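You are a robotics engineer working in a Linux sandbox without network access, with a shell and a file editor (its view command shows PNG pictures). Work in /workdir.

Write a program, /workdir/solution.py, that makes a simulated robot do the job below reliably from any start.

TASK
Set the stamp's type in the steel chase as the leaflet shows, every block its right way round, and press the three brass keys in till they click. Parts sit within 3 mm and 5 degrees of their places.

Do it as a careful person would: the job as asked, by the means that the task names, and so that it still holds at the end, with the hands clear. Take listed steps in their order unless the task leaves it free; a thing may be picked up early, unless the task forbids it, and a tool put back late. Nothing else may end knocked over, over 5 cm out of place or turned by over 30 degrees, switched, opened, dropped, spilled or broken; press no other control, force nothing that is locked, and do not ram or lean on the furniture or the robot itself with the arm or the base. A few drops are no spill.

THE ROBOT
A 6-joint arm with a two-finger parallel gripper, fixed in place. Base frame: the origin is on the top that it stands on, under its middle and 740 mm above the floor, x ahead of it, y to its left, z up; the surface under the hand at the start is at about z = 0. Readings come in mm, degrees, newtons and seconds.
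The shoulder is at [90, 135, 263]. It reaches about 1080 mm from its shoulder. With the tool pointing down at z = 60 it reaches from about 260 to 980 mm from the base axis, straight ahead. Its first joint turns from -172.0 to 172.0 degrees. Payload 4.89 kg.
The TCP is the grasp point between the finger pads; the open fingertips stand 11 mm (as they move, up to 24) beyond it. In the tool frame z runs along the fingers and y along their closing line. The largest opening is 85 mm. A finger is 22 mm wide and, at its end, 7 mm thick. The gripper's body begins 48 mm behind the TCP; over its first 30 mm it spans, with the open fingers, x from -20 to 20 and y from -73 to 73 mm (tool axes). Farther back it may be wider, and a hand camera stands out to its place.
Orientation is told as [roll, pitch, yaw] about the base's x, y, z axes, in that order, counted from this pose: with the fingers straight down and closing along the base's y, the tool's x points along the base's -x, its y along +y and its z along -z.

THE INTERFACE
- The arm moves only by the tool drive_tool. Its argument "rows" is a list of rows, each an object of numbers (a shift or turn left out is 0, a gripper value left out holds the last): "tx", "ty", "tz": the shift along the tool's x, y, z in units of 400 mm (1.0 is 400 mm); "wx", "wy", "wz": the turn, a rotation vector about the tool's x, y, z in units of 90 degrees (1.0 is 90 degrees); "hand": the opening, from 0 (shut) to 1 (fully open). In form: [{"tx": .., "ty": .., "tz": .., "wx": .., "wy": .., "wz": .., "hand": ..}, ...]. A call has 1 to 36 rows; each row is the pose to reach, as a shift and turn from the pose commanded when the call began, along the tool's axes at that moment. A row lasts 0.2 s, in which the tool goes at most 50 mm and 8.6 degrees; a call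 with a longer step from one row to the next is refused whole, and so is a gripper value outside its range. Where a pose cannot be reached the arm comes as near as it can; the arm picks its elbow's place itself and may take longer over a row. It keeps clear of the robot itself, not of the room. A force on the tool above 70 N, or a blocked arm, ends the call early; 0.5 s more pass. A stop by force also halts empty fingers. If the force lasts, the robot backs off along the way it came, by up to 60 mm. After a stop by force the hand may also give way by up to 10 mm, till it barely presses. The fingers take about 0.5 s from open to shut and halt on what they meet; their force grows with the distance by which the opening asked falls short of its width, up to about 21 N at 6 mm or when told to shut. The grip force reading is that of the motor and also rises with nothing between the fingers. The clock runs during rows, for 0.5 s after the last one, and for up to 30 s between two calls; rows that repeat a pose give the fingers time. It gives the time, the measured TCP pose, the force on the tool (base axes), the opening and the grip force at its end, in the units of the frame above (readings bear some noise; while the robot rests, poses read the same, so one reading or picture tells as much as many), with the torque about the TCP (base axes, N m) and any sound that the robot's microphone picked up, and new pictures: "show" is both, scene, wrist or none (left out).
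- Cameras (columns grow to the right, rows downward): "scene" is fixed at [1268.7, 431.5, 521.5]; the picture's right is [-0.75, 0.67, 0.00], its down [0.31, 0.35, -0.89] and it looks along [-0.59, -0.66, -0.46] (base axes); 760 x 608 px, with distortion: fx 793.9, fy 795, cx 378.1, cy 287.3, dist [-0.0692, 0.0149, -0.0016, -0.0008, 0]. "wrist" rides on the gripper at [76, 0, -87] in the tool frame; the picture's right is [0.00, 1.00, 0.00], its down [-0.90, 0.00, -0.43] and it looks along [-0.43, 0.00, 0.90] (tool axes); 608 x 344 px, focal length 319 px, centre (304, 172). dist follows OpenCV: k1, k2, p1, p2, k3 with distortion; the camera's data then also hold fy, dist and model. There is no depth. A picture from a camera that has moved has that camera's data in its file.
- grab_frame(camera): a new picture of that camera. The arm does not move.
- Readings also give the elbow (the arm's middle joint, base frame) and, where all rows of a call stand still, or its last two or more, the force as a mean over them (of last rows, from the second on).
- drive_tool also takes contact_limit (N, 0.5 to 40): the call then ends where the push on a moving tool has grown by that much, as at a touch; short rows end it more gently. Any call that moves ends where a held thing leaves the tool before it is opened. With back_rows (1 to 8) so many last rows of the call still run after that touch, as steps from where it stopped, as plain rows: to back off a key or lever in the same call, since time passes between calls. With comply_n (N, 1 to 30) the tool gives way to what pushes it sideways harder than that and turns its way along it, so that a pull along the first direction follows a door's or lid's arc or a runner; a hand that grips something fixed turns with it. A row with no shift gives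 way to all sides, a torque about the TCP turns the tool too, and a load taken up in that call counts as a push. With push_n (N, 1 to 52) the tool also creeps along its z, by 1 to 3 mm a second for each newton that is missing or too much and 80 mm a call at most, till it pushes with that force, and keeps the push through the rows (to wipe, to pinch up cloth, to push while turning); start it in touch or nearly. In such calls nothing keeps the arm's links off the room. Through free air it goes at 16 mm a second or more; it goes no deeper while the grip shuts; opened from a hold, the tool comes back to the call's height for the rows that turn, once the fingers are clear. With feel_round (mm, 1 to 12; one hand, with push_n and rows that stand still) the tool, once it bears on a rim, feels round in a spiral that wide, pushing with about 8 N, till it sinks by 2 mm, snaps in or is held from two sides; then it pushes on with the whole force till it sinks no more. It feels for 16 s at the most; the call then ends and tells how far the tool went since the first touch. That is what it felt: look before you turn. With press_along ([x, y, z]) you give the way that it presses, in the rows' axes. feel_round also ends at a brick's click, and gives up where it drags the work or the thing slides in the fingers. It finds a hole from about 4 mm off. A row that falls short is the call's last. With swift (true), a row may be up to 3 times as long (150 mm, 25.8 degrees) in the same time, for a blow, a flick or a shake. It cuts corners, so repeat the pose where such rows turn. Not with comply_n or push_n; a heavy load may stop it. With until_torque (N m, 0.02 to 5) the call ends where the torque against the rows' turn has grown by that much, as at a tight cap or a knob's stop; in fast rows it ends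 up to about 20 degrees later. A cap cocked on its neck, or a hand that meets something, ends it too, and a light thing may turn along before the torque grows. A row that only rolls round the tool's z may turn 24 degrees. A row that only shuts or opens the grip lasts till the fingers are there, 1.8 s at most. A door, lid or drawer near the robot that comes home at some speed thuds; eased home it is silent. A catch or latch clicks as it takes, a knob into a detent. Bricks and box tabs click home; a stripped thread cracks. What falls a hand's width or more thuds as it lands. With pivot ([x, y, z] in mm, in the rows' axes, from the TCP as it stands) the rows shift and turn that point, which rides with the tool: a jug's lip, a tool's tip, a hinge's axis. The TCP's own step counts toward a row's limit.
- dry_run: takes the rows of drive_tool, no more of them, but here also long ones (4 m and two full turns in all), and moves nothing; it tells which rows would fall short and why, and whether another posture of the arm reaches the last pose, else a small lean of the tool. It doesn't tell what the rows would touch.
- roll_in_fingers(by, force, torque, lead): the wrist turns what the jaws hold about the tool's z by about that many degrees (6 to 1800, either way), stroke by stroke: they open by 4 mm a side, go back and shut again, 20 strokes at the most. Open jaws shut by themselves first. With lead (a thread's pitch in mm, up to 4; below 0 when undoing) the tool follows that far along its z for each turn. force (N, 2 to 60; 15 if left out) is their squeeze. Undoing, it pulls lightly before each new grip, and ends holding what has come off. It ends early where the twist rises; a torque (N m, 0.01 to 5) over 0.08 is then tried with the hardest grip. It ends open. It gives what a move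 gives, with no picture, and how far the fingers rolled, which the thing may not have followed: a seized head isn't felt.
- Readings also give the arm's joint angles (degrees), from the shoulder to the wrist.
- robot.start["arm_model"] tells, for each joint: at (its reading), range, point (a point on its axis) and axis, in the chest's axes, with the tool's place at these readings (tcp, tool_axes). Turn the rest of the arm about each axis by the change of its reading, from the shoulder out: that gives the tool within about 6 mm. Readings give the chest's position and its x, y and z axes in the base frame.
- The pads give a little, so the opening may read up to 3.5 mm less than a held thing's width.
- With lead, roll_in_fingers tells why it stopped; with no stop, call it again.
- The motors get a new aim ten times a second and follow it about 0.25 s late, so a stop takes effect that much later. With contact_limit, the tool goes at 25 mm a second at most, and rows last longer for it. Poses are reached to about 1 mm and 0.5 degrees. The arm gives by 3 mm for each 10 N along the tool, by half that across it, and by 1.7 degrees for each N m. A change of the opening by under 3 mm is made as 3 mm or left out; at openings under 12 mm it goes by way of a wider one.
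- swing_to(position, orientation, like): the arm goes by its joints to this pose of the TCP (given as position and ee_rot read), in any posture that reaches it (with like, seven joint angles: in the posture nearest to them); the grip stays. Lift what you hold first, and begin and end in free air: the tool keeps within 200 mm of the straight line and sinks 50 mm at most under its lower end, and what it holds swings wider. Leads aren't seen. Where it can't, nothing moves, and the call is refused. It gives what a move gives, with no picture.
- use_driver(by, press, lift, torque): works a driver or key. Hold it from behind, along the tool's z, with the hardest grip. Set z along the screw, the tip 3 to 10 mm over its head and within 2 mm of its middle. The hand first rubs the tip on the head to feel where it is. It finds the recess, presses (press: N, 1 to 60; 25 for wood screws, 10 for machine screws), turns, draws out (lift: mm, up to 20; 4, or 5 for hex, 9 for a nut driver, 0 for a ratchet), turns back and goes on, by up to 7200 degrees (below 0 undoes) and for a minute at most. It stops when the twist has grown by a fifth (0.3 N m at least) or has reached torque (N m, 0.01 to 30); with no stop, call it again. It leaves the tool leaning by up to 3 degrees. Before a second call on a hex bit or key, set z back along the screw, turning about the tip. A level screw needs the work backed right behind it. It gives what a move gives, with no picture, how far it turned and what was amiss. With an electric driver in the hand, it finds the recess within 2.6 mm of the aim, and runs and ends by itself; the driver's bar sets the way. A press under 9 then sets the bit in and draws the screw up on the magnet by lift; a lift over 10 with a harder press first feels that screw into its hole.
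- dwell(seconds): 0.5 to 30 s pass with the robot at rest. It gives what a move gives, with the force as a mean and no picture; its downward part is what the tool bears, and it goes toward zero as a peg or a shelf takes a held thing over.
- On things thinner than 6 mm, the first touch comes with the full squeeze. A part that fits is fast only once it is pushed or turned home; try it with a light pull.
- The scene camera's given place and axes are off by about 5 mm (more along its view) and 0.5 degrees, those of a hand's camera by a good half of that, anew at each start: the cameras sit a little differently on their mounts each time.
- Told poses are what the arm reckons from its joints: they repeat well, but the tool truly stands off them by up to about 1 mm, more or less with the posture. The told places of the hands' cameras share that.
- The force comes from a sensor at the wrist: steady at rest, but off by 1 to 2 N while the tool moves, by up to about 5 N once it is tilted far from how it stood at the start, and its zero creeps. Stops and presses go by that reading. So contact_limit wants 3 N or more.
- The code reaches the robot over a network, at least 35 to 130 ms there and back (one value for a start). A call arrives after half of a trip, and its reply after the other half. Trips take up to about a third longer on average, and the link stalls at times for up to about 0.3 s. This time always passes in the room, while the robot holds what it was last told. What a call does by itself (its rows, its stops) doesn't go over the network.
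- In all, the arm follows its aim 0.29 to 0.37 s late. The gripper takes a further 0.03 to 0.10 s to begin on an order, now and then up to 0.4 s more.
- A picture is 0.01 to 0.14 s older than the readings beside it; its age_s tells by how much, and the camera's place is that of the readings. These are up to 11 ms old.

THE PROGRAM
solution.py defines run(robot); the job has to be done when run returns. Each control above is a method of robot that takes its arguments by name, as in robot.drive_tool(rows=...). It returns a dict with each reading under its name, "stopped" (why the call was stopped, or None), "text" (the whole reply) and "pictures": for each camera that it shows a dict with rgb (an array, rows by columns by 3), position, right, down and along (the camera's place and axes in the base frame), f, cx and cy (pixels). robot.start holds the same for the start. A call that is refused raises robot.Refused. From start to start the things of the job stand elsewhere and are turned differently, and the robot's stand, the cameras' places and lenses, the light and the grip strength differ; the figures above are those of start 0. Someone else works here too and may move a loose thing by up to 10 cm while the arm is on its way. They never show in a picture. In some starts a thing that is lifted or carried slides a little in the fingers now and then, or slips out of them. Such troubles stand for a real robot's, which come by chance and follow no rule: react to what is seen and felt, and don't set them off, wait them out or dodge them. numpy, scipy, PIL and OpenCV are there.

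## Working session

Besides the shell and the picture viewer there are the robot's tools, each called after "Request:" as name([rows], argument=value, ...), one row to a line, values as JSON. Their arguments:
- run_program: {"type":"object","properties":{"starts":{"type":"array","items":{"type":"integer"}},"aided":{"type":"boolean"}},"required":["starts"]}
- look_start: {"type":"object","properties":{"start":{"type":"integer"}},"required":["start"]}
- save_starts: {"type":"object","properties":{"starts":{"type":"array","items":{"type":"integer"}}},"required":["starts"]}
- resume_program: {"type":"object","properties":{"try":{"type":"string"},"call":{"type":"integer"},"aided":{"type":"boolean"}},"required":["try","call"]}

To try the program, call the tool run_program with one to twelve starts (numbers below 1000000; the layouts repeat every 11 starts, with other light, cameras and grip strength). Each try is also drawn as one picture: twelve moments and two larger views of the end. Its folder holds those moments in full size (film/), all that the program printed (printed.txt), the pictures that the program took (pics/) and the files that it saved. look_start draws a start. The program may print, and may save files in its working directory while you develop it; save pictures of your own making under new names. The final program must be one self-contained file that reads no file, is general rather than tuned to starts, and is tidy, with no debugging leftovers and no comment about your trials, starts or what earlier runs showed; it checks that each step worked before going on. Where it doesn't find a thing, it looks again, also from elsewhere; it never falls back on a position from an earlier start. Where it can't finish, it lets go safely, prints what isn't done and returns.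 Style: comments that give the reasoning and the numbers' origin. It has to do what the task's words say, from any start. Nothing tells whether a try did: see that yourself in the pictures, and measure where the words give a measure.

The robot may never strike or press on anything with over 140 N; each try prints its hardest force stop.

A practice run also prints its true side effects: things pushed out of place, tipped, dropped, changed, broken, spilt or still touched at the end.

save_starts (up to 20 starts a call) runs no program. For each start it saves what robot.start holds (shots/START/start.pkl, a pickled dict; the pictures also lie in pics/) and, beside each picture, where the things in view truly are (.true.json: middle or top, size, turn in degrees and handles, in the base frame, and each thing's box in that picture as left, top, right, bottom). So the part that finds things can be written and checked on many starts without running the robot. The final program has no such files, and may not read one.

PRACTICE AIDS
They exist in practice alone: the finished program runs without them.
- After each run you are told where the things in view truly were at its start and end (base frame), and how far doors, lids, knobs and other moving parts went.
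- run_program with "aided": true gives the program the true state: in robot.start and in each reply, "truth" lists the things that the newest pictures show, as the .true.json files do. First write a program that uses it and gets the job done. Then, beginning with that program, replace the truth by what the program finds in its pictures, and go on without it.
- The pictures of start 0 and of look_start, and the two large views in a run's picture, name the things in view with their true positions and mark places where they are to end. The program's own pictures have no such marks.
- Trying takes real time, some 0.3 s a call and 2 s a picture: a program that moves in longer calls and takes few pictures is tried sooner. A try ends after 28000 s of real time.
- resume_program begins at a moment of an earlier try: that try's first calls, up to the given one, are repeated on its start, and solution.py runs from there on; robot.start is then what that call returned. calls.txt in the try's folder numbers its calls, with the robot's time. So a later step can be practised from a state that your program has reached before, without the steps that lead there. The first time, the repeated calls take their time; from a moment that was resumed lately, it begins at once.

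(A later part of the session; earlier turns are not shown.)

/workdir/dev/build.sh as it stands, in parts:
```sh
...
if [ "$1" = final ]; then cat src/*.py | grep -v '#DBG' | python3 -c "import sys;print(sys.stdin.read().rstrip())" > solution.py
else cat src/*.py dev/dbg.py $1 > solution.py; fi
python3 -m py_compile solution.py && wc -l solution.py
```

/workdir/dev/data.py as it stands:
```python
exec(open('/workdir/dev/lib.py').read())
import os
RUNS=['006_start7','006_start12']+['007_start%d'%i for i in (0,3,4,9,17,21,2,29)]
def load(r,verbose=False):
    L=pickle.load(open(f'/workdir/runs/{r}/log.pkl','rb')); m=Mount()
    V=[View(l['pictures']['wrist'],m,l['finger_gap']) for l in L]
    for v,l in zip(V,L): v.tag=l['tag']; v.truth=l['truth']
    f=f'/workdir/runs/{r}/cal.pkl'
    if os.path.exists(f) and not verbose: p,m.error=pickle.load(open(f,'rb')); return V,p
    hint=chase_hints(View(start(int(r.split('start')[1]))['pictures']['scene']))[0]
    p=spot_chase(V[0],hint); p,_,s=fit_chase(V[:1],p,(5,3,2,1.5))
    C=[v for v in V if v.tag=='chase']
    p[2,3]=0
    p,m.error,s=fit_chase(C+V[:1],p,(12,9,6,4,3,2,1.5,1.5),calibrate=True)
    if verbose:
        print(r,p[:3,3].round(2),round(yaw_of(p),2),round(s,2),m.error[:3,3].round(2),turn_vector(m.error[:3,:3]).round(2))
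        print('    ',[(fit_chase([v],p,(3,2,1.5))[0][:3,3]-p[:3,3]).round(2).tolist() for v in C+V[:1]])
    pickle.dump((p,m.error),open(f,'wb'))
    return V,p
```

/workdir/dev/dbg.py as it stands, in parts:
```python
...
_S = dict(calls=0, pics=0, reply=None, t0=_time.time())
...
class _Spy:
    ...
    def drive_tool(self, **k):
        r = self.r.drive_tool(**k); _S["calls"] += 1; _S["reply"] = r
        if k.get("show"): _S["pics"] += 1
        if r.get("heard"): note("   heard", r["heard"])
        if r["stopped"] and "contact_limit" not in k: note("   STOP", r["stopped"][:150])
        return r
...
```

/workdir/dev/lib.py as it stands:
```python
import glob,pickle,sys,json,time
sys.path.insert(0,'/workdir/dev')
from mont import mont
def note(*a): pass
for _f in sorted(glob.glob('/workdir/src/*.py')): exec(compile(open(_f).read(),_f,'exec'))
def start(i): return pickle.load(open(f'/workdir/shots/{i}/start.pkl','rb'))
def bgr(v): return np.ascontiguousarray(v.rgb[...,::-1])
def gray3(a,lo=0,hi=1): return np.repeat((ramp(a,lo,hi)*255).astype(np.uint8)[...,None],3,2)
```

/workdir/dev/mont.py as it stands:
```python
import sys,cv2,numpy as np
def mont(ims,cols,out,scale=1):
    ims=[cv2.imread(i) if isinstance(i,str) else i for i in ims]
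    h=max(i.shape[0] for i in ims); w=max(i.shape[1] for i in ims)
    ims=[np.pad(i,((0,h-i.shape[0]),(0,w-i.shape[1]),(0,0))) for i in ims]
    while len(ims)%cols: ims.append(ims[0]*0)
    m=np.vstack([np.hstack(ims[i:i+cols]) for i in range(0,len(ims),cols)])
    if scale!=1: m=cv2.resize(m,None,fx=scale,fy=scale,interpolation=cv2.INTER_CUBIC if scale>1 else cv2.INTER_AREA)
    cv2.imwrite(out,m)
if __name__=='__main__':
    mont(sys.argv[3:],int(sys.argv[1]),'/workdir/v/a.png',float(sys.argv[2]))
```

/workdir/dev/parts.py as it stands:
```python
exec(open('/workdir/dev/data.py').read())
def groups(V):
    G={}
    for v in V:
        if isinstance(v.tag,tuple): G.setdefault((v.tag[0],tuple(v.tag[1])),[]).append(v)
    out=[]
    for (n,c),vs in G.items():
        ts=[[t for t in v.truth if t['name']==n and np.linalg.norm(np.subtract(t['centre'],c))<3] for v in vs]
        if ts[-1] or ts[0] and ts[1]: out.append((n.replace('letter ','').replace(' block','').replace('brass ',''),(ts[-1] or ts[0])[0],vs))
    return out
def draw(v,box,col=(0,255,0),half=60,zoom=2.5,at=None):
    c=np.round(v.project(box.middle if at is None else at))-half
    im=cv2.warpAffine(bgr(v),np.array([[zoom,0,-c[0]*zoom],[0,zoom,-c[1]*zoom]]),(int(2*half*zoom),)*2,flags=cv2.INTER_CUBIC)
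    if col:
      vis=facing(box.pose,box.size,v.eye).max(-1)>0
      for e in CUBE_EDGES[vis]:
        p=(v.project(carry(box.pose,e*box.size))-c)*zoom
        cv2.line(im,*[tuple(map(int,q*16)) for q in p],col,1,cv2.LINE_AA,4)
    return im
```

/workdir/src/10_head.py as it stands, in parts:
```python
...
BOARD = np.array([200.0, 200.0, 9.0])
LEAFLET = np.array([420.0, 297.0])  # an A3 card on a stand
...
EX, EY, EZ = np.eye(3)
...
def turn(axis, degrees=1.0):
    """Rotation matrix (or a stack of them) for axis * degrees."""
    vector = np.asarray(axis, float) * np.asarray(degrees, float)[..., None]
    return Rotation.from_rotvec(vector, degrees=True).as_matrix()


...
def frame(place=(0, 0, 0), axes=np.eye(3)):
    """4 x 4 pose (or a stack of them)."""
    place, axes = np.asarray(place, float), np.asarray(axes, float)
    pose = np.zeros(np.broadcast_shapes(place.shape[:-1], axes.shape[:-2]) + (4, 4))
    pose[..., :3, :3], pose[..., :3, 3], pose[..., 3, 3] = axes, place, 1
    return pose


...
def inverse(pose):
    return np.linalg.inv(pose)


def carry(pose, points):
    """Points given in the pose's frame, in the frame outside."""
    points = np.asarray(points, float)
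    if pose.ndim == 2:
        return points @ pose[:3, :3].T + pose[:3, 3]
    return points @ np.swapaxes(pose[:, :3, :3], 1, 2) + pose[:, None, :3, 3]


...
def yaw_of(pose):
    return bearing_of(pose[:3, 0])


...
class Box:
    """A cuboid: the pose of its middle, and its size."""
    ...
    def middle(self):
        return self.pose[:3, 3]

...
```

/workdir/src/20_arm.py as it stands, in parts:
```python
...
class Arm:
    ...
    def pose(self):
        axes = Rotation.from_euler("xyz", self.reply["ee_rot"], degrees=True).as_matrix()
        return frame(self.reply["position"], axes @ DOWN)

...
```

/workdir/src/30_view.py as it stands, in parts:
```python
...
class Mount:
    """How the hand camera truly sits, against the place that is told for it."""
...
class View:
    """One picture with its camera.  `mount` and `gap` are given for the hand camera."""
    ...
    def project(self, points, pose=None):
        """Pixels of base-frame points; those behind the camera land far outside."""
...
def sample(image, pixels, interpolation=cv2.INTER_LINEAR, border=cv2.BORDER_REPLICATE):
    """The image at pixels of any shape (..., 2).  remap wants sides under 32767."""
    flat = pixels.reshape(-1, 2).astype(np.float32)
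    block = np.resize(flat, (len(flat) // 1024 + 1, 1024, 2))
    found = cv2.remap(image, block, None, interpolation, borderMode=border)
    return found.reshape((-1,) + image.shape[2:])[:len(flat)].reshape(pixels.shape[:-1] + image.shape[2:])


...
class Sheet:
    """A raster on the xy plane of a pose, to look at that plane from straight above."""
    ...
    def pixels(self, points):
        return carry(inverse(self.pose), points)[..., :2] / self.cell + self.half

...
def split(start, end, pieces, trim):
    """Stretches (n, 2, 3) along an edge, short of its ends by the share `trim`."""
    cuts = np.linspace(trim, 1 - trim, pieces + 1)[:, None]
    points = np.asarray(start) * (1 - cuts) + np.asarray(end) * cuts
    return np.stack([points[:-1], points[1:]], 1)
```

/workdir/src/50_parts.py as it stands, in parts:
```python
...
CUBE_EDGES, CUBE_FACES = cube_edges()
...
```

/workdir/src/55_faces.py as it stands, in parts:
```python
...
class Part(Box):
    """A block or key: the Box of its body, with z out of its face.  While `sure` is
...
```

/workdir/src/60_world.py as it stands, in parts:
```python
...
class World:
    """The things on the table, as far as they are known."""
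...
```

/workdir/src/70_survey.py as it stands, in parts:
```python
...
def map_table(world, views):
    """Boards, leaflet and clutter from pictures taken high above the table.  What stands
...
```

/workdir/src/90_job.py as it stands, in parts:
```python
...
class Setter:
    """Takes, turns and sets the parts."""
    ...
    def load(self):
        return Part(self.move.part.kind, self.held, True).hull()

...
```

```bash
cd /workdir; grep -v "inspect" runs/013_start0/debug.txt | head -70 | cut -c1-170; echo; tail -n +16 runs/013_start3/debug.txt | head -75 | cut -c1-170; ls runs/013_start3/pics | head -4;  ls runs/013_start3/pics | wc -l
```

```text
c62 p61 192s take H 0.90 [-0.2 -0.4  0.1] lean 0 24.00 34.00
c67 p62 201s   chase 0.92 [0.4 0.  0.2] -0.05
c67 p62 201s   held 0.92 [-0.3 -0.   0.3] [0.  0.6 0.1] ((letter h block [ 0.  -0.3  1.1] -180 0))
c69 p62 205s   down [-6.5  0.1 -0.2]
c71 p62 209s   slid [-0.3  0.5  0.7]
c74 p63 213s   sits H 0.62 [-0.2  0.3 -0.1] ((letter h block [-0.8 -0.2  0.2] 180 0))
c74 p63 213s     face H 0.79 0.52
c76 p64 218s take A 0.86 [-0.   0.2  0. ] lean 0 24.00 34.00
c81 p65 227s   chase 0.95 [-0.4 -0.4 -0.3] 0.07
c81 p65 227s   held 0.85 [0.1 0.  0.2] [-0.  0.  0.] ((letter a block [-0.  -0.1  1.4] 1 0))
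c86 p65 236s   down [-5.9  0.3 -0.4]
c88 p65 240s   slid [0.1 0.2 0.8]
c91 p66 244s   sits A 0.93 [-0.4  0.2  0. ] ((letter a block [0.2 0.2 0.5] 0 0))
c91 p66 244s     face A 0.87 0.41
c92 p67 247s take N 0.75 [ 0.1  0.3 -0.1] lean 0 24.00 34.00
c97 p68 257s   chase 0.96 [ 0.2 -0.3 -0.2] 0.00
c97 p68 257s   held 0.93 [ 0.6 -0.   0.3] [ 0.  -0.6 -0. ] ((letter n block [0.1 0.1 0.7] 180 1))
c99 p68 263s   down [-6.5  0.4 -0.2]
c101 p68 267s   slid [-0.2  0.3  1.5]
c104 p69 271s   sits N 0.93 [-0.9  0.2 -0. ] ((letter n block [-1.   0.5  0.7] 180 0))
c104 p69 271s     face N 0.80 0.43
c106 p70 276s take D 0.79 [-0.4 -0.6 -0.1] lean 0 24.00 34.00
c112 p71 289s   chase 0.96 [-0.1  0.2  0.1] -0.01
c112 p71 289s   held 0.91 [ 0.5 -0.   0.1] [ 0. -1. -0.] ((letter d block [0.3 0.5 0.6] 0 0))
c117 p71 299s   down [-6.7  0.3 -0.1]
c119 p71 304s   slid [-0.2 -0.   1.4]
c122 p72 308s   sits D 0.90 [-0.7  0.1  0. ] ((letter d block [-0.4  0.4  0.6] 0 0))
c122 p72 308s     face D 0.78 0.11
c123 p73 313s take M 0.85 [-0. -0.  0.] lean 9 25.00 35.00
c135 p76 342s staged M True
c137 p77 348s take M 0.85 [-0.5  0.3  0.1] lean 0 24.00 34.00
c142 p78 359s   chase 0.93 [-0.8  0.   0.2] 0.08
c142 p78 359s   held 0.94 [0.4 0.  0.1] [-0.   0.4  0. ] ((letter m block [1.  0.6 0.4] 0 0))
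c147 p78 368s   down [-6.2  0.1 -0.1]
c149 p78 373s   slid [ 0.2 -0.   0.4]
c152 p79 377s   sits M 0.65 [ 0.3 -0.3 -0.2] ((letter m block [0.3 0.2 0.4] 0 0))
c152 p79 377s     face M 0.79 0.25
c154 p80 384s take A 0.93 [ 0.  -0.3  0.1] lean 15 24.00 34.00
c166 p83 413s staged A True
c167 p84 416s take A 0.90 [-0.1 -0.   0.1] lean 0 24.00 34.00
c172 p85 424s   chase 0.95 [0.9 0.4 0. ] -0.12
c172 p85 424s   held 0.96 [-0.3 -0.   0.3] [ 0.  -0.8  0. ] ((letter a block [-0.6 -0.5  1. ] 0 0))
c174 p85 429s   down [-6.6  0.2 -0.2]
c176 p85 433s   slid [-0.2 -0.6  0.4]
c179 p86 436s   sits A 0.99 [-0.4 -0.2  0. ] ((letter a block [-0.2 -0.2  0.4] 0 0))
c179 p86 436s     face A 0.89 0.41
c180 p87 439s take D 0.86 [-0.3 -0.2  0.1] lean 0 24.00 34.00
c185 p88 449s   chase 0.95 [0.2 0.1 0. ] 0.05
c185 p88 449s   held 0.89 [-0.4  0.   0.1] [-0.   0.3 -0. ] ((letter d block [-0.  -0.4  1.3] 0 0))
c190 p88 457s   down [-6.3 -0.2 -0.9]
c192 p88 461s   slid [-0.5  0.3 -0. ]
c195 p89 464s   sits D 0.98 [-0.6  0.4  0.1] ((letter d block [-0.8 -0.2  0.4] 0 0) (steel chase [ 6.2 -0.2 -9.6] 0 0))
c195 p89 464s     face D 0.81 0.15
c195 p89 465s staged E False
c195 p89 465s TROUBLE E the E can't be grasped
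c195 p89 465s staged E False
c195 p89 465s TROUBLE E the E can't be grasped
c195 p89 465s staged E False
c195 p89 465s TROUBLE E the E can't be grasped
c195 p89 466s staged E False
c195 p89 466s TROUBLE E the E can't be grasped
c195 p89 466s staged E False
c195 p89 466s TROUBLE E the E can't be grasped
c195 p89 466s staged E False
c195 p89 466s TROUBLE E the E can't be grasped
c195 p89 467s staged E False
c195 p89 467s TROUBLE E the E can't be grasped
c195 p89 467s staged E False
c195 p89 467s TROUBLE E the E can't be grasped
c195 p89 467s staged E False

c70 p68 231s inspect [ 121.  -498.2   16.2] (E False [ 127.1 -497.3    0.6] 0.03 (0.66 0.58 -0.04)) 6
c71 p69 237s take H 0.77 [-0.2  0.2  0.1] lean 0 24.00 34.00
c76 p70 246s   chase 0.96 [-0.1 -0.3  0.1] 0.06
c76 p70 246s   held 0.94 [ 0.6 -0.   0.3] [ 0.  -0.1 -0. ] ((letter h block [-0.   0.5  1.2] 180 1))
c78 p70 251s   down [-6.5  0.6 -0.1]
c80 p70 255s   slid [-0.4 -0.   0.6]
c83 p71 259s   sits H 0.92 [-0.3 -0.1  0. ] ((letter h block [-0.4  0.1  0.7] -180 0))
c83 p71 259s     face H 0.83 0.50
c85 p72 267s take A 0.88 [-0.1 -0.1  0.1] lean 14 22.00 32.00
c97 p75 296s inspect [ 505.9 -405.6   11.8] (A True [ 505.9 -405.9   10.3] 1.00 (0.82 0.75 0.88)) 3
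c97 p75 296s staged A True
c98 p76 299s take A 0.90 [-0.   0.1  0.1] lean 0 24.00 34.00
c103 p77 310s   chase 0.95 [0.3 0.3 0.2] -0.11
c103 p77 310s   held 0.65 [ 0.6  0.  -0.2] [ 0.  -0.8  0. ] ((letter a block [-0.9 -0.3 -2.5] 0 0))
c106 p77 316s   down [-6.3  0.1  3.5]
c108 p77 320s   slid [-0.1  0.2  4.4]
c111 p78 324s   sits A 0.97 [-0.7  0.3  0.2] ((letter a block [-0.5 -0.1  0.5] 1 0))
c111 p78 324s     face A 0.91 0.40
c113 p79 332s take N 0.83 [-0.3  0.2  0. ] lean 5 23.00 33.00
c125 p82 360s inspect [ 502.6 -407.    12. ] (N True [ 503.1 -406.2   11.9] 0.00 (0.78 0.75 0.61)) 3
c125 p82 360s staged N True
c128 p83 383s take N 0.77 [ 0.  -0.1 -0. ] lean 45 20.00 30.00
c140 p86 412s inspect [ 504.7 -406.4   12. ] (N True [ 504.7 -406.3   10.7] 1.00 (0.85 0.84 0.79)) 3
c140 p86 412s staged N True
c141 p87 416s take N 0.91 [-0.1  0.2  0. ] lean 0 24.00 34.00
c146 p88 425s   chase 0.96 [-0.1 -0.6 -0.2] 0.00
c146 p88 425s   held 0.79 [-0.5 -0.   0.1] [0.  0.5 0. ] ((letter n block [-1.1  0.2  0.6] 0 0))
c148 p88 429s   down [-6.1  0.1  0.5]
c150 p88 434s   slid [0.4 0.2 1.7]
c153 p89 437s   sits N 0.98 [0.  0.6 0.2] ((letter n block [-0.6  0.4  0.8] 0 0))
c153 p89 437s     face N 0.41 0.24
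c155 p90 442s take D 0.81 [ 0.2 -0.2  0. ] lean 0 24.00 34.00
c160 p91 450s   chase 0.96 [0.1 0.3 0.3] 0.02
c160 p91 450s   held 0.94 [-0.6  0.  -0.4] [ 0.   0.8 -0. ] ((letter d block [-0.2  0.5 -2.3] 0 1))
c165 p91 458s   down [-5.6 -0.1  2.5]
c167 p91 462s   slid [-0.   0.   3.8]
c170 p92 465s   sits D 0.74 [-0.2 -0.1 -0. ] ((letter d block [-1.   0.1  0.5] 0 0))
c170 p92 465s     face D 0.39 0.21
c172 p93 473s take M 0.74 [-0.3  0.4 -0.1] lean 9 25.00 35.00
c184 p96 502s inspect [ 504.1 -407.5   12. ] (M True [ 504.7 -407.4   10.5] 1.00 (0.82 0.80 0.79)) 3
c184 p96 502s staged M True
c185 p97 505s take M 0.86 [-0.3 -0.   0.1] lean 0 24.00 34.00
c190 p98 515s   chase 0.94 [-0.7  0.1 -0.2] 0.06
c190 p98 515s   held 0.94 [ 0.3 -0.   0. ] [ 0.  -0.7 -0. ] ((letter m block [ 0.8 -0.1  0.4] 0 0))
c195 p98 523s   down [-6.2 -0.3  0.4]
c197 p98 528s   slid [ 0.1 -0.1  1.6]
c200 p99 531s   sits M 0.89 [ 0.1 -0.2  0.3] ((letter m block [0.6 0.3 0.6] 0 0))
c200 p99 531s     face M 0.84 0.27
c200 p99 534s staged E False
c202 p100 547s take heart 0.87 [ 0.1 -0.4  0. ] lean 10 21.00 31.00
c214 p103 567s inspect [ 491.5 -368.8   11.9] (heart True [ 491.3 -368.6   10.6] 1.00 (0.84 0.80 0.82)) 3
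c214 p103 567s staged heart True
c214 p103 569s staged E False
c216 p104 588s take tree 0.89 [-0.   0.1 -0.1] lean 10 20.00 30.00
c228 p107 606s inspect [ 580.9 -484.3   11.9] (tree True [ 580.7 -484.2   10.4] 1.00 (0.84 0.81 0.70)) 3
c228 p107 606s staged tree True
c228 p107 608s staged E False
c228 p107 608s TROUBLE A the A can't be grasped
c228 p107 611s staged E False
c228 p107 611s TROUBLE A the A can't be grasped
c228 p107 613s staged E False
c228 p107 613s TROUBLE A the A can't be grasped
c228 p107 616s staged E False
c228 p107 616s TROUBLE A the A can't be grasped
c228 p107 618s staged E False
c228 p107 618s TROUBLE A the A can't be grasped
c228 p107 621s staged E False
c228 p107 621s TROUBLE A the A can't be grasped
c228 p107 623s staged E False
c228 p107 623s TROUBLE A the A can't be grasped
c228 p107 625s staged E False
c228 p107 625s TROUBLE A the A can't be grasped
c228 p107 628s staged E False
c228 p107 628s TROUBLE A the A can't be grasped
c228 p107 630s staged E False
000_scene.json
000_scene.png
000_wrist.json
000_wrist.png
218
```

View /workdir/runs/013_start0/film.png

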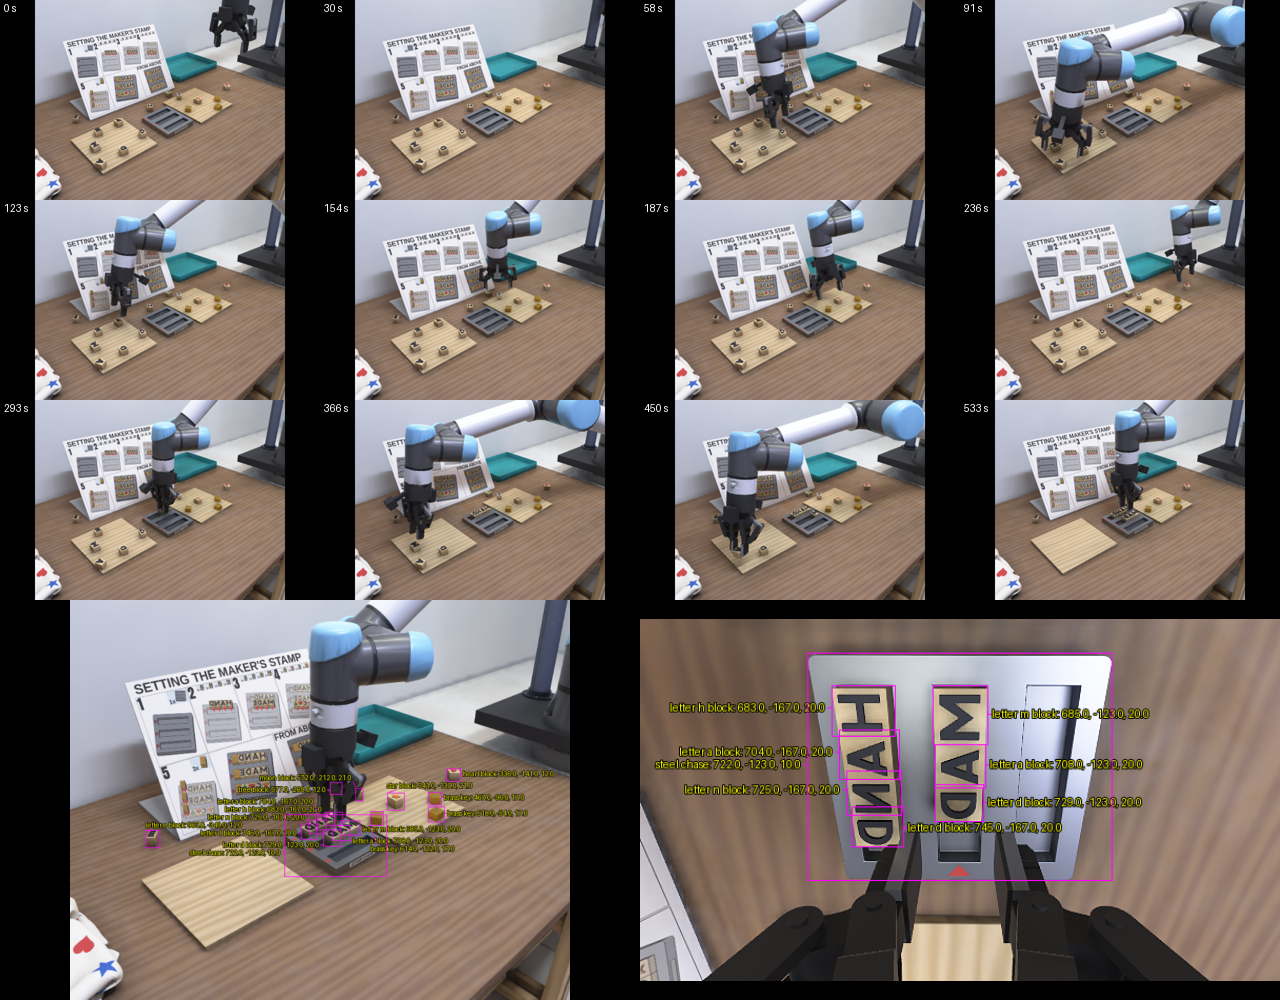

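```bash
cd /workdir && ls runs/013_start3/pics | sed -n '5,12p;205,218p'; cat runs/013_start3/pics/$(ls runs/013_start3/pics | sed -n '5p'); echo; head -16 runs/013_start3/debug.txt | cut -c1-150; ls runs/013_start3; head -3 runs/013_start3/calls.txt
```

```text
001_wrist.json
001_wrist.png
002_wrist.json
002_wrist.png
004_wrist.json
004_wrist.png
005_wrist.json
005_wrist.png
258_wrist.json
258_wrist.png
259_wrist.json
259_wrist.png
260_wrist.json
260_wrist.png
263_wrist.json
263_wrist.png
273_wrist.json
273_wrist.png
274_wrist.json
274_wrist.png
275_wrist.json
275_wrist.png
{"position": [417.6, -574.4, 428.2], "right": [-0.4994, 0.8664, 0.002], "down": [0.8431, 0.4854, 0.2315], "along": [0.1996, 0.1174, -0.9728], "f": 318.9, "cx": 304.0, "cy": 172.0, "age_s": 0.047}
c21 p20 55s inspect [ 467.2 -703.7   16.2] (H True [ 466.4 -701.9   19. ] 1.00 (0.74 0.67 0.80)) 3
c24 p23 63s inspect [ 379.5 -740.4   11.7] None 3
c27 p26 72s inspect [ 460.  -843.7   16.2] (N True [ 461.7 -842.8   11.8] -0.00 (0.74 0.72 0.55)) 3
c30 p29 80s inspect [ 558.9 -886.3   16.2] (E True [ 559.5 -882.4   19.5] 1.00 (0.78 0.86 0.84)) 3
c33 p32 89s inspect [ 598.6 -807.1   20.7] (M True [ 595.3 -802.9   19.5] 1.00 (0.75 0.72 0.81)) 3
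c37 p35 99s inspect [ 668.  -760.5   16.2] (A True [ 665.2 -757.5   19.5] 1.00 (0.85 0.84 0.88)) 3
c40 p38 109s inspect [ 595.9 -713.8   20.7] (D True [ 593.4 -712.5   19.1] 1.00 (0.80 0.81 0.81)) 3
c43 p41 119s inspect [ 550.7 -668.5   20.7] (D True [ 547.1 -668.2   19.3] 1.00 (0.78 0.74 0.82)) 3
c46 p44 131s inspect [ 239.6 -631.3   11.7] (moon True [ 241.8 -629.5    8.9] -0.00 (0.84 0.82 0.63)) 3
c49 p47 141s inspect [ 179.  -528.    16.2] (tree True [ 184.2 -526.9   19.3] 1.00 (0.81 0.76 0.70)) 3
c52 p50 152s inspect [ 150.7 -502.5   16.2] (heart True [ 151.1 -502.4   19.5] 1.00 (0.80 0.80 0.84)) 3
c55 p53 162s inspect [ 251.1 -472.9   20.7] (star True [ 250.5 -474.4   19.4] 1.00 (0.84 0.81 0.71)) 3
c58 p56 173s inspect [ 282.3 -424.9   20.7] (key True [ 287.1 -422.    19.8] 1.00 (0.86 0.87 0.73)) 3
c61 p59 182s inspect [ 347.4 -402.3   16.2] (key True [ 341.3 -395.4   11. ] 1.00 (0.86 0.84 0.50)) 3
c64 p62 193s inspect [ 262.6 -345.7   16.2] (key True [ 263.5 -341.3   12.2] -0.01 (0.85 0.75 0.46)) 3
c70 p68 231s inspect [ 121.  -498.2   16.2] (E False [ 127.1 -497.3    0.6] 0.03 (0.66 0.58 -0.04)) 6
calls.txt
debug.txt
film
film.png
pics
printed.txt
solution.py
1 2.8 s drive_tool
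2 5.0 s drive_tool
3 7.5 s drive_tool
```

```bash
cd /workdir && python3 - <<'E'
s=open('dev/dbg.py').read()
s=s.replace('''        if k.get("show"): _S["pics"] += 1
''','''        if k.get("show"):
            _S["pics"] += 1; _snap(r)
''')
s+='''

import pickle as _pickle
_init = Setter.__init__
def _init2(self, robot):
    _init(self, robot); _S["setter"] = self
Setter.__init__ = _init2
def _snap(r):
    s = _S["setter"]; w = s.world
    room = None if w.room is _S.get("room") else (w.sheet.pose, w.room)
    _S["room"] = w.room
    d = dict(p=_S["pics"], c=_S["calls"], gap=r["finger_gap"], cam={k: v for k, v in r["pictures"]["wrist"].items() if k != "rgb"},
             error=s.scout.mount.error, chase=w.chase, leaflet=w.leaflet and (w.leaflet.pose, w.leaflet.size),
             boards=[b.pose for b in w.boards], parts=[(p.kind, p.pose, p.sure) for p in w.parts],
             placed={k: (p.kind, p.pose, True) for k, p in w.placed.items()}, room=room, limits=w.wood_limits,
             held=s.held, kind=s.move and s.move.part.kind, truth=r.get("truth"))
    with open("meta.pkl", "ab") as f: _pickle.dump(d, f)
'''
open('dev/dbg.py','w').write(s)
E
cat > dev/runlib.py <<'E'
exec(open('/workdir/dev/parts.py').read())
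np.set_printoptions(suppress=True,precision=1,linewidth=200)
class Run:
    """Run('014_start3'): .view(p), .world(p) for picture numbers p as in debug.txt"""
    def __init__(s,name):
        s.dir='/workdir/runs/'+name; s.meta={}
        with open(s.dir+'/meta.pkl','rb') as f:
            while True:
                try: d=pickle.load(f)
                except EOFError: break
                s.meta[d['p']]=d
        s.files=sorted(glob.glob(s.dir+'/pics/*_wrist.png'),key=lambda f:int(f.split('/')[-1].split('_')[0])); s.last=max(s.meta)
    def view(s,p,error=None):
        d=s.meta[p]; m=Mount(); m.error=s.meta[s.last]['error'] if error is None else error
        return View(dict(d['cam'],rgb=cv2.imread(s.files[p])[...,::-1]),m,d['gap'])
    def world(s,p=None):
        p=p or s.last; d=s.meta[p]; w=World(); w.chase=d['chase']; w.leaflet=d['leaflet'] and Box(*d['leaflet'])
        w.boards=[Box(b,BOARD) for b in d['boards']]; w.parts=[Part(*x) for x in d['parts']]
        w.placed={k:Part(*x) for k,x in d['placed'].items()}; w.wood_limits=d['limits']
        r=[s.meta[i]['room'] for i in range(1,p+1) if s.meta[i]['room'] is not None]
        if r: w.sheet=Sheet(r[-1][0],660,480,3.0); w.room=r[-1][1]
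        return w
E
cat > /tmp/w.py <<'E'
exec(open('/workdir/dev/parts.py').read())
W=pickle.load(open('dev/worlds.pkl','rb'))
for r in W:
    V,p=load(r); w=World(); w.chase=p
    map_table(w,[v for v in V if v.tag in('survey','first')])
    d=list(W[r]); d[1],d[2],d[4]=w.leaflet.pose,w.leaflet.size,w.room; W[r]=tuple(d)
    print(r,np.round(carry(inverse(p),w.leaflet.middle)),round(yaw_of(inverse(p)@w.leaflet.pose),1))
pickle.dump(W,open('dev/worlds.pkl','wb'))
E
python3 /tmp/w.py; python3 dev/plantest.py 007_start0 007_start2
```

```text
006_start12 [ 18. 335.  99.] -1.4
007_start0 [ 12. 324.  99.] -1.9
007_start3 [ -5. 328.  99.] -4.1
007_start4 [-21. 331.  99.] -7.4
007_start9 [  2. 323.  99.] -3.7
007_start17 [ -3. 330.  99.] 5.3
007_start21 [  1. 335.  99.] -1.9
007_start2 [  9. 328.  99.] -4.3
007_start29 [  6. 322.  99.] 5.1
007_start0
   A [1022.  -77.   20.]  [24/34 lean 15>14 up1 [  96. -210.]] SET34 2.3s
   E [ 963. -349.   11.]  NONE 0.4s
   key [ 614. -122.   17.]  [24/34 lean -40>50 up1 [ 114. -210.]] SET34 7.4s
   key [518. -54.  17.]  [24/34 lean -40>49 up1 [ 114. -210.]] SET34 5.3s
   key [467. -96.  17.]  [24/34 lean -40>50 up1 [ 114. -210.]] SET34 5.8s
007_start2
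   A [ 696. -792.   12.]  [22/32 lean -24>-25 up0 [  42. -192.]] [22/32 lean 45>-44 up1 [  42. -192.]] SET34 10.0s
   N [ 506. -812.   18.]  [20/30 lean -10>-9 up1 [  42. -192.]] SET34 5.0s
   M [ 596. -812.   19.]  [25/35 lean 15>15 up1 [  42. -192.]] SET34 2.4s
   E [ 437. -923.    9.]  [16/21 lean -35>-34 up1 [  42. -192.]] SET34 1.1s
   key [ 392. -393.    8.]  [24/34 lean 40>-50 up1 [ 114. -210.]] SET34 6.6s
   key [ 337. -376.    8.]  [24/34 lean 39>-50 up1 [  78. -228.]] SET34 3.6s
   key [ 278. -398.   16.]  [24/34 lean 40>-50 up1 [  78. -228.]] SET34 6.8s
```

```bash
cd /workdir && cat > /tmp/e.py <<'E'
exec(open('/workdir/dev/parts.py').read())
exec(open('/workdir/dev/plantest.py').read().split("if __name__")[0].split('\n',1)[1])
W=pickle.load(open('dev/worlds.pkl','rb'))
ims=[]
for r in ('007_start0','007_start2'):
    w=world(W[r]); V,p=load(r)
    E=[q for q in w.parts if q.kind=='E'][0]
    foot=w.leaflet.pose@frame((0,-72,-LEAFLET[1]/2))@frame(axes=turn(EX,30))
    print(r,'E in leaflet foot frame',carry(inverse(foot),E.middle),(inverse(foot)@E.pose)[:3,:3].round(2).tolist(),'room',sample(w.room,w.sheet.pixels(E.middle[None])), 'robot',carry(inverse(foot),np.zeros(3)))
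    for n,t,vs in groups(V):
        if n=='e':
            for v in vs[:3]:
                im=bgr(v)
                for e in CUBE_EDGES:
                    P=carry(w.leaflet.pose,np.linspace(e[0],e[1],60)*w.leaflet.size)
                    for q in v.project(P): cv2.circle(im,tuple(map(int,q)),1,(0,255,0))
                ims.append(im)
mont(ims,3,'v/a.png',0.9)
E
python3 /tmp/e.py
```

```text
007_start0 E in leaflet foot frame [-250.   30.    4.] [[-0.78, -0.62, -0.0], [0.62, -0.78, -0.0], [0.0, -0.0, 1.0]] room [150.] robot [ 724. -287.   -6.]
007_start2 E in leaflet foot frame [-242.    9.    4.] [[-0.88, 0.48, 0.0], [-0.48, -0.88, 0.0], [0.0, -0.0, 1.0]] room [159.] robot [ 745. -256.   -5.]
```

View /workdir/v/a.png

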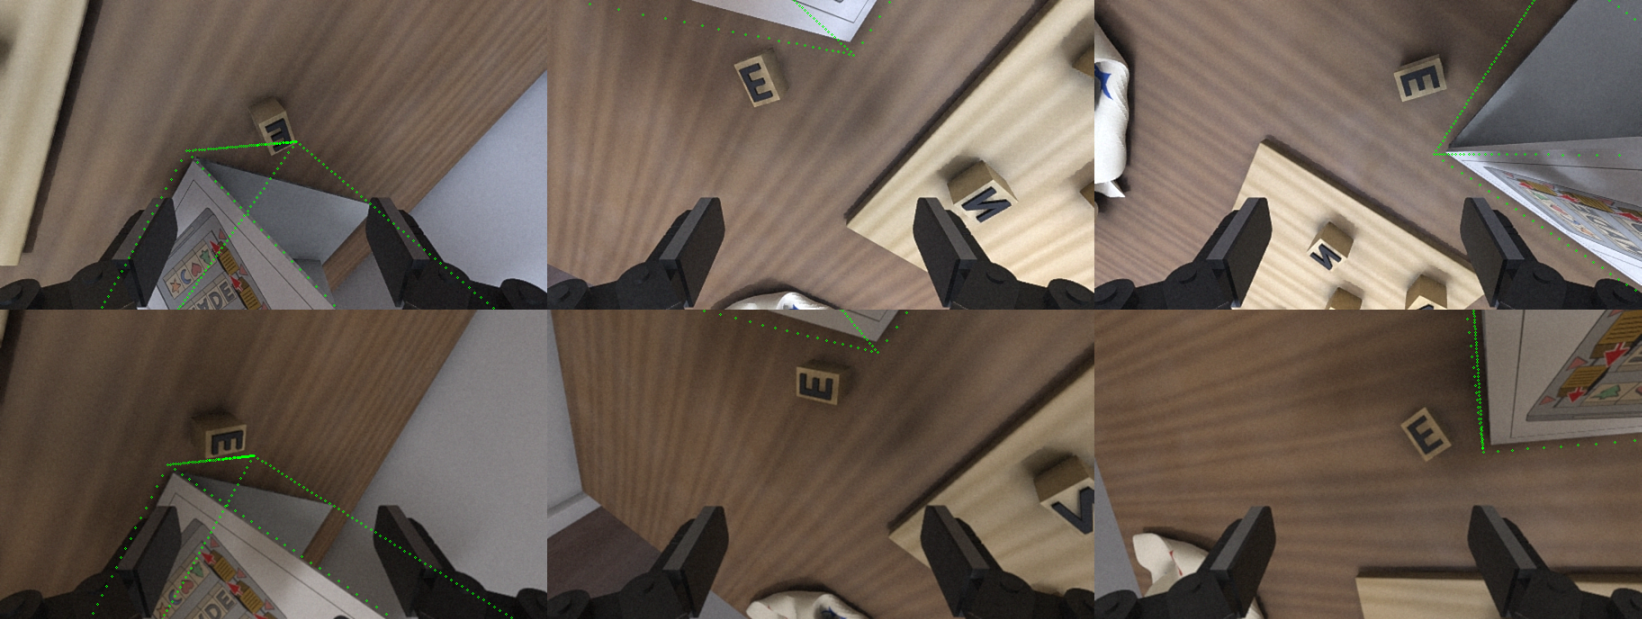

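```bash
cd /workdir && python3 - <<'E'
import glob,sys
sys.path.insert(0,'dev')
from mont import mont
import cv2
F=sorted(glob.glob('runs/013_start3/pics/*_wrist.png'))
mont([cv2.imread(F[i])[60:300,150:460] for i in (77,88,89,91,92,99)],3,'v/a.png',1.7)
E
```

```text
(no output)
```

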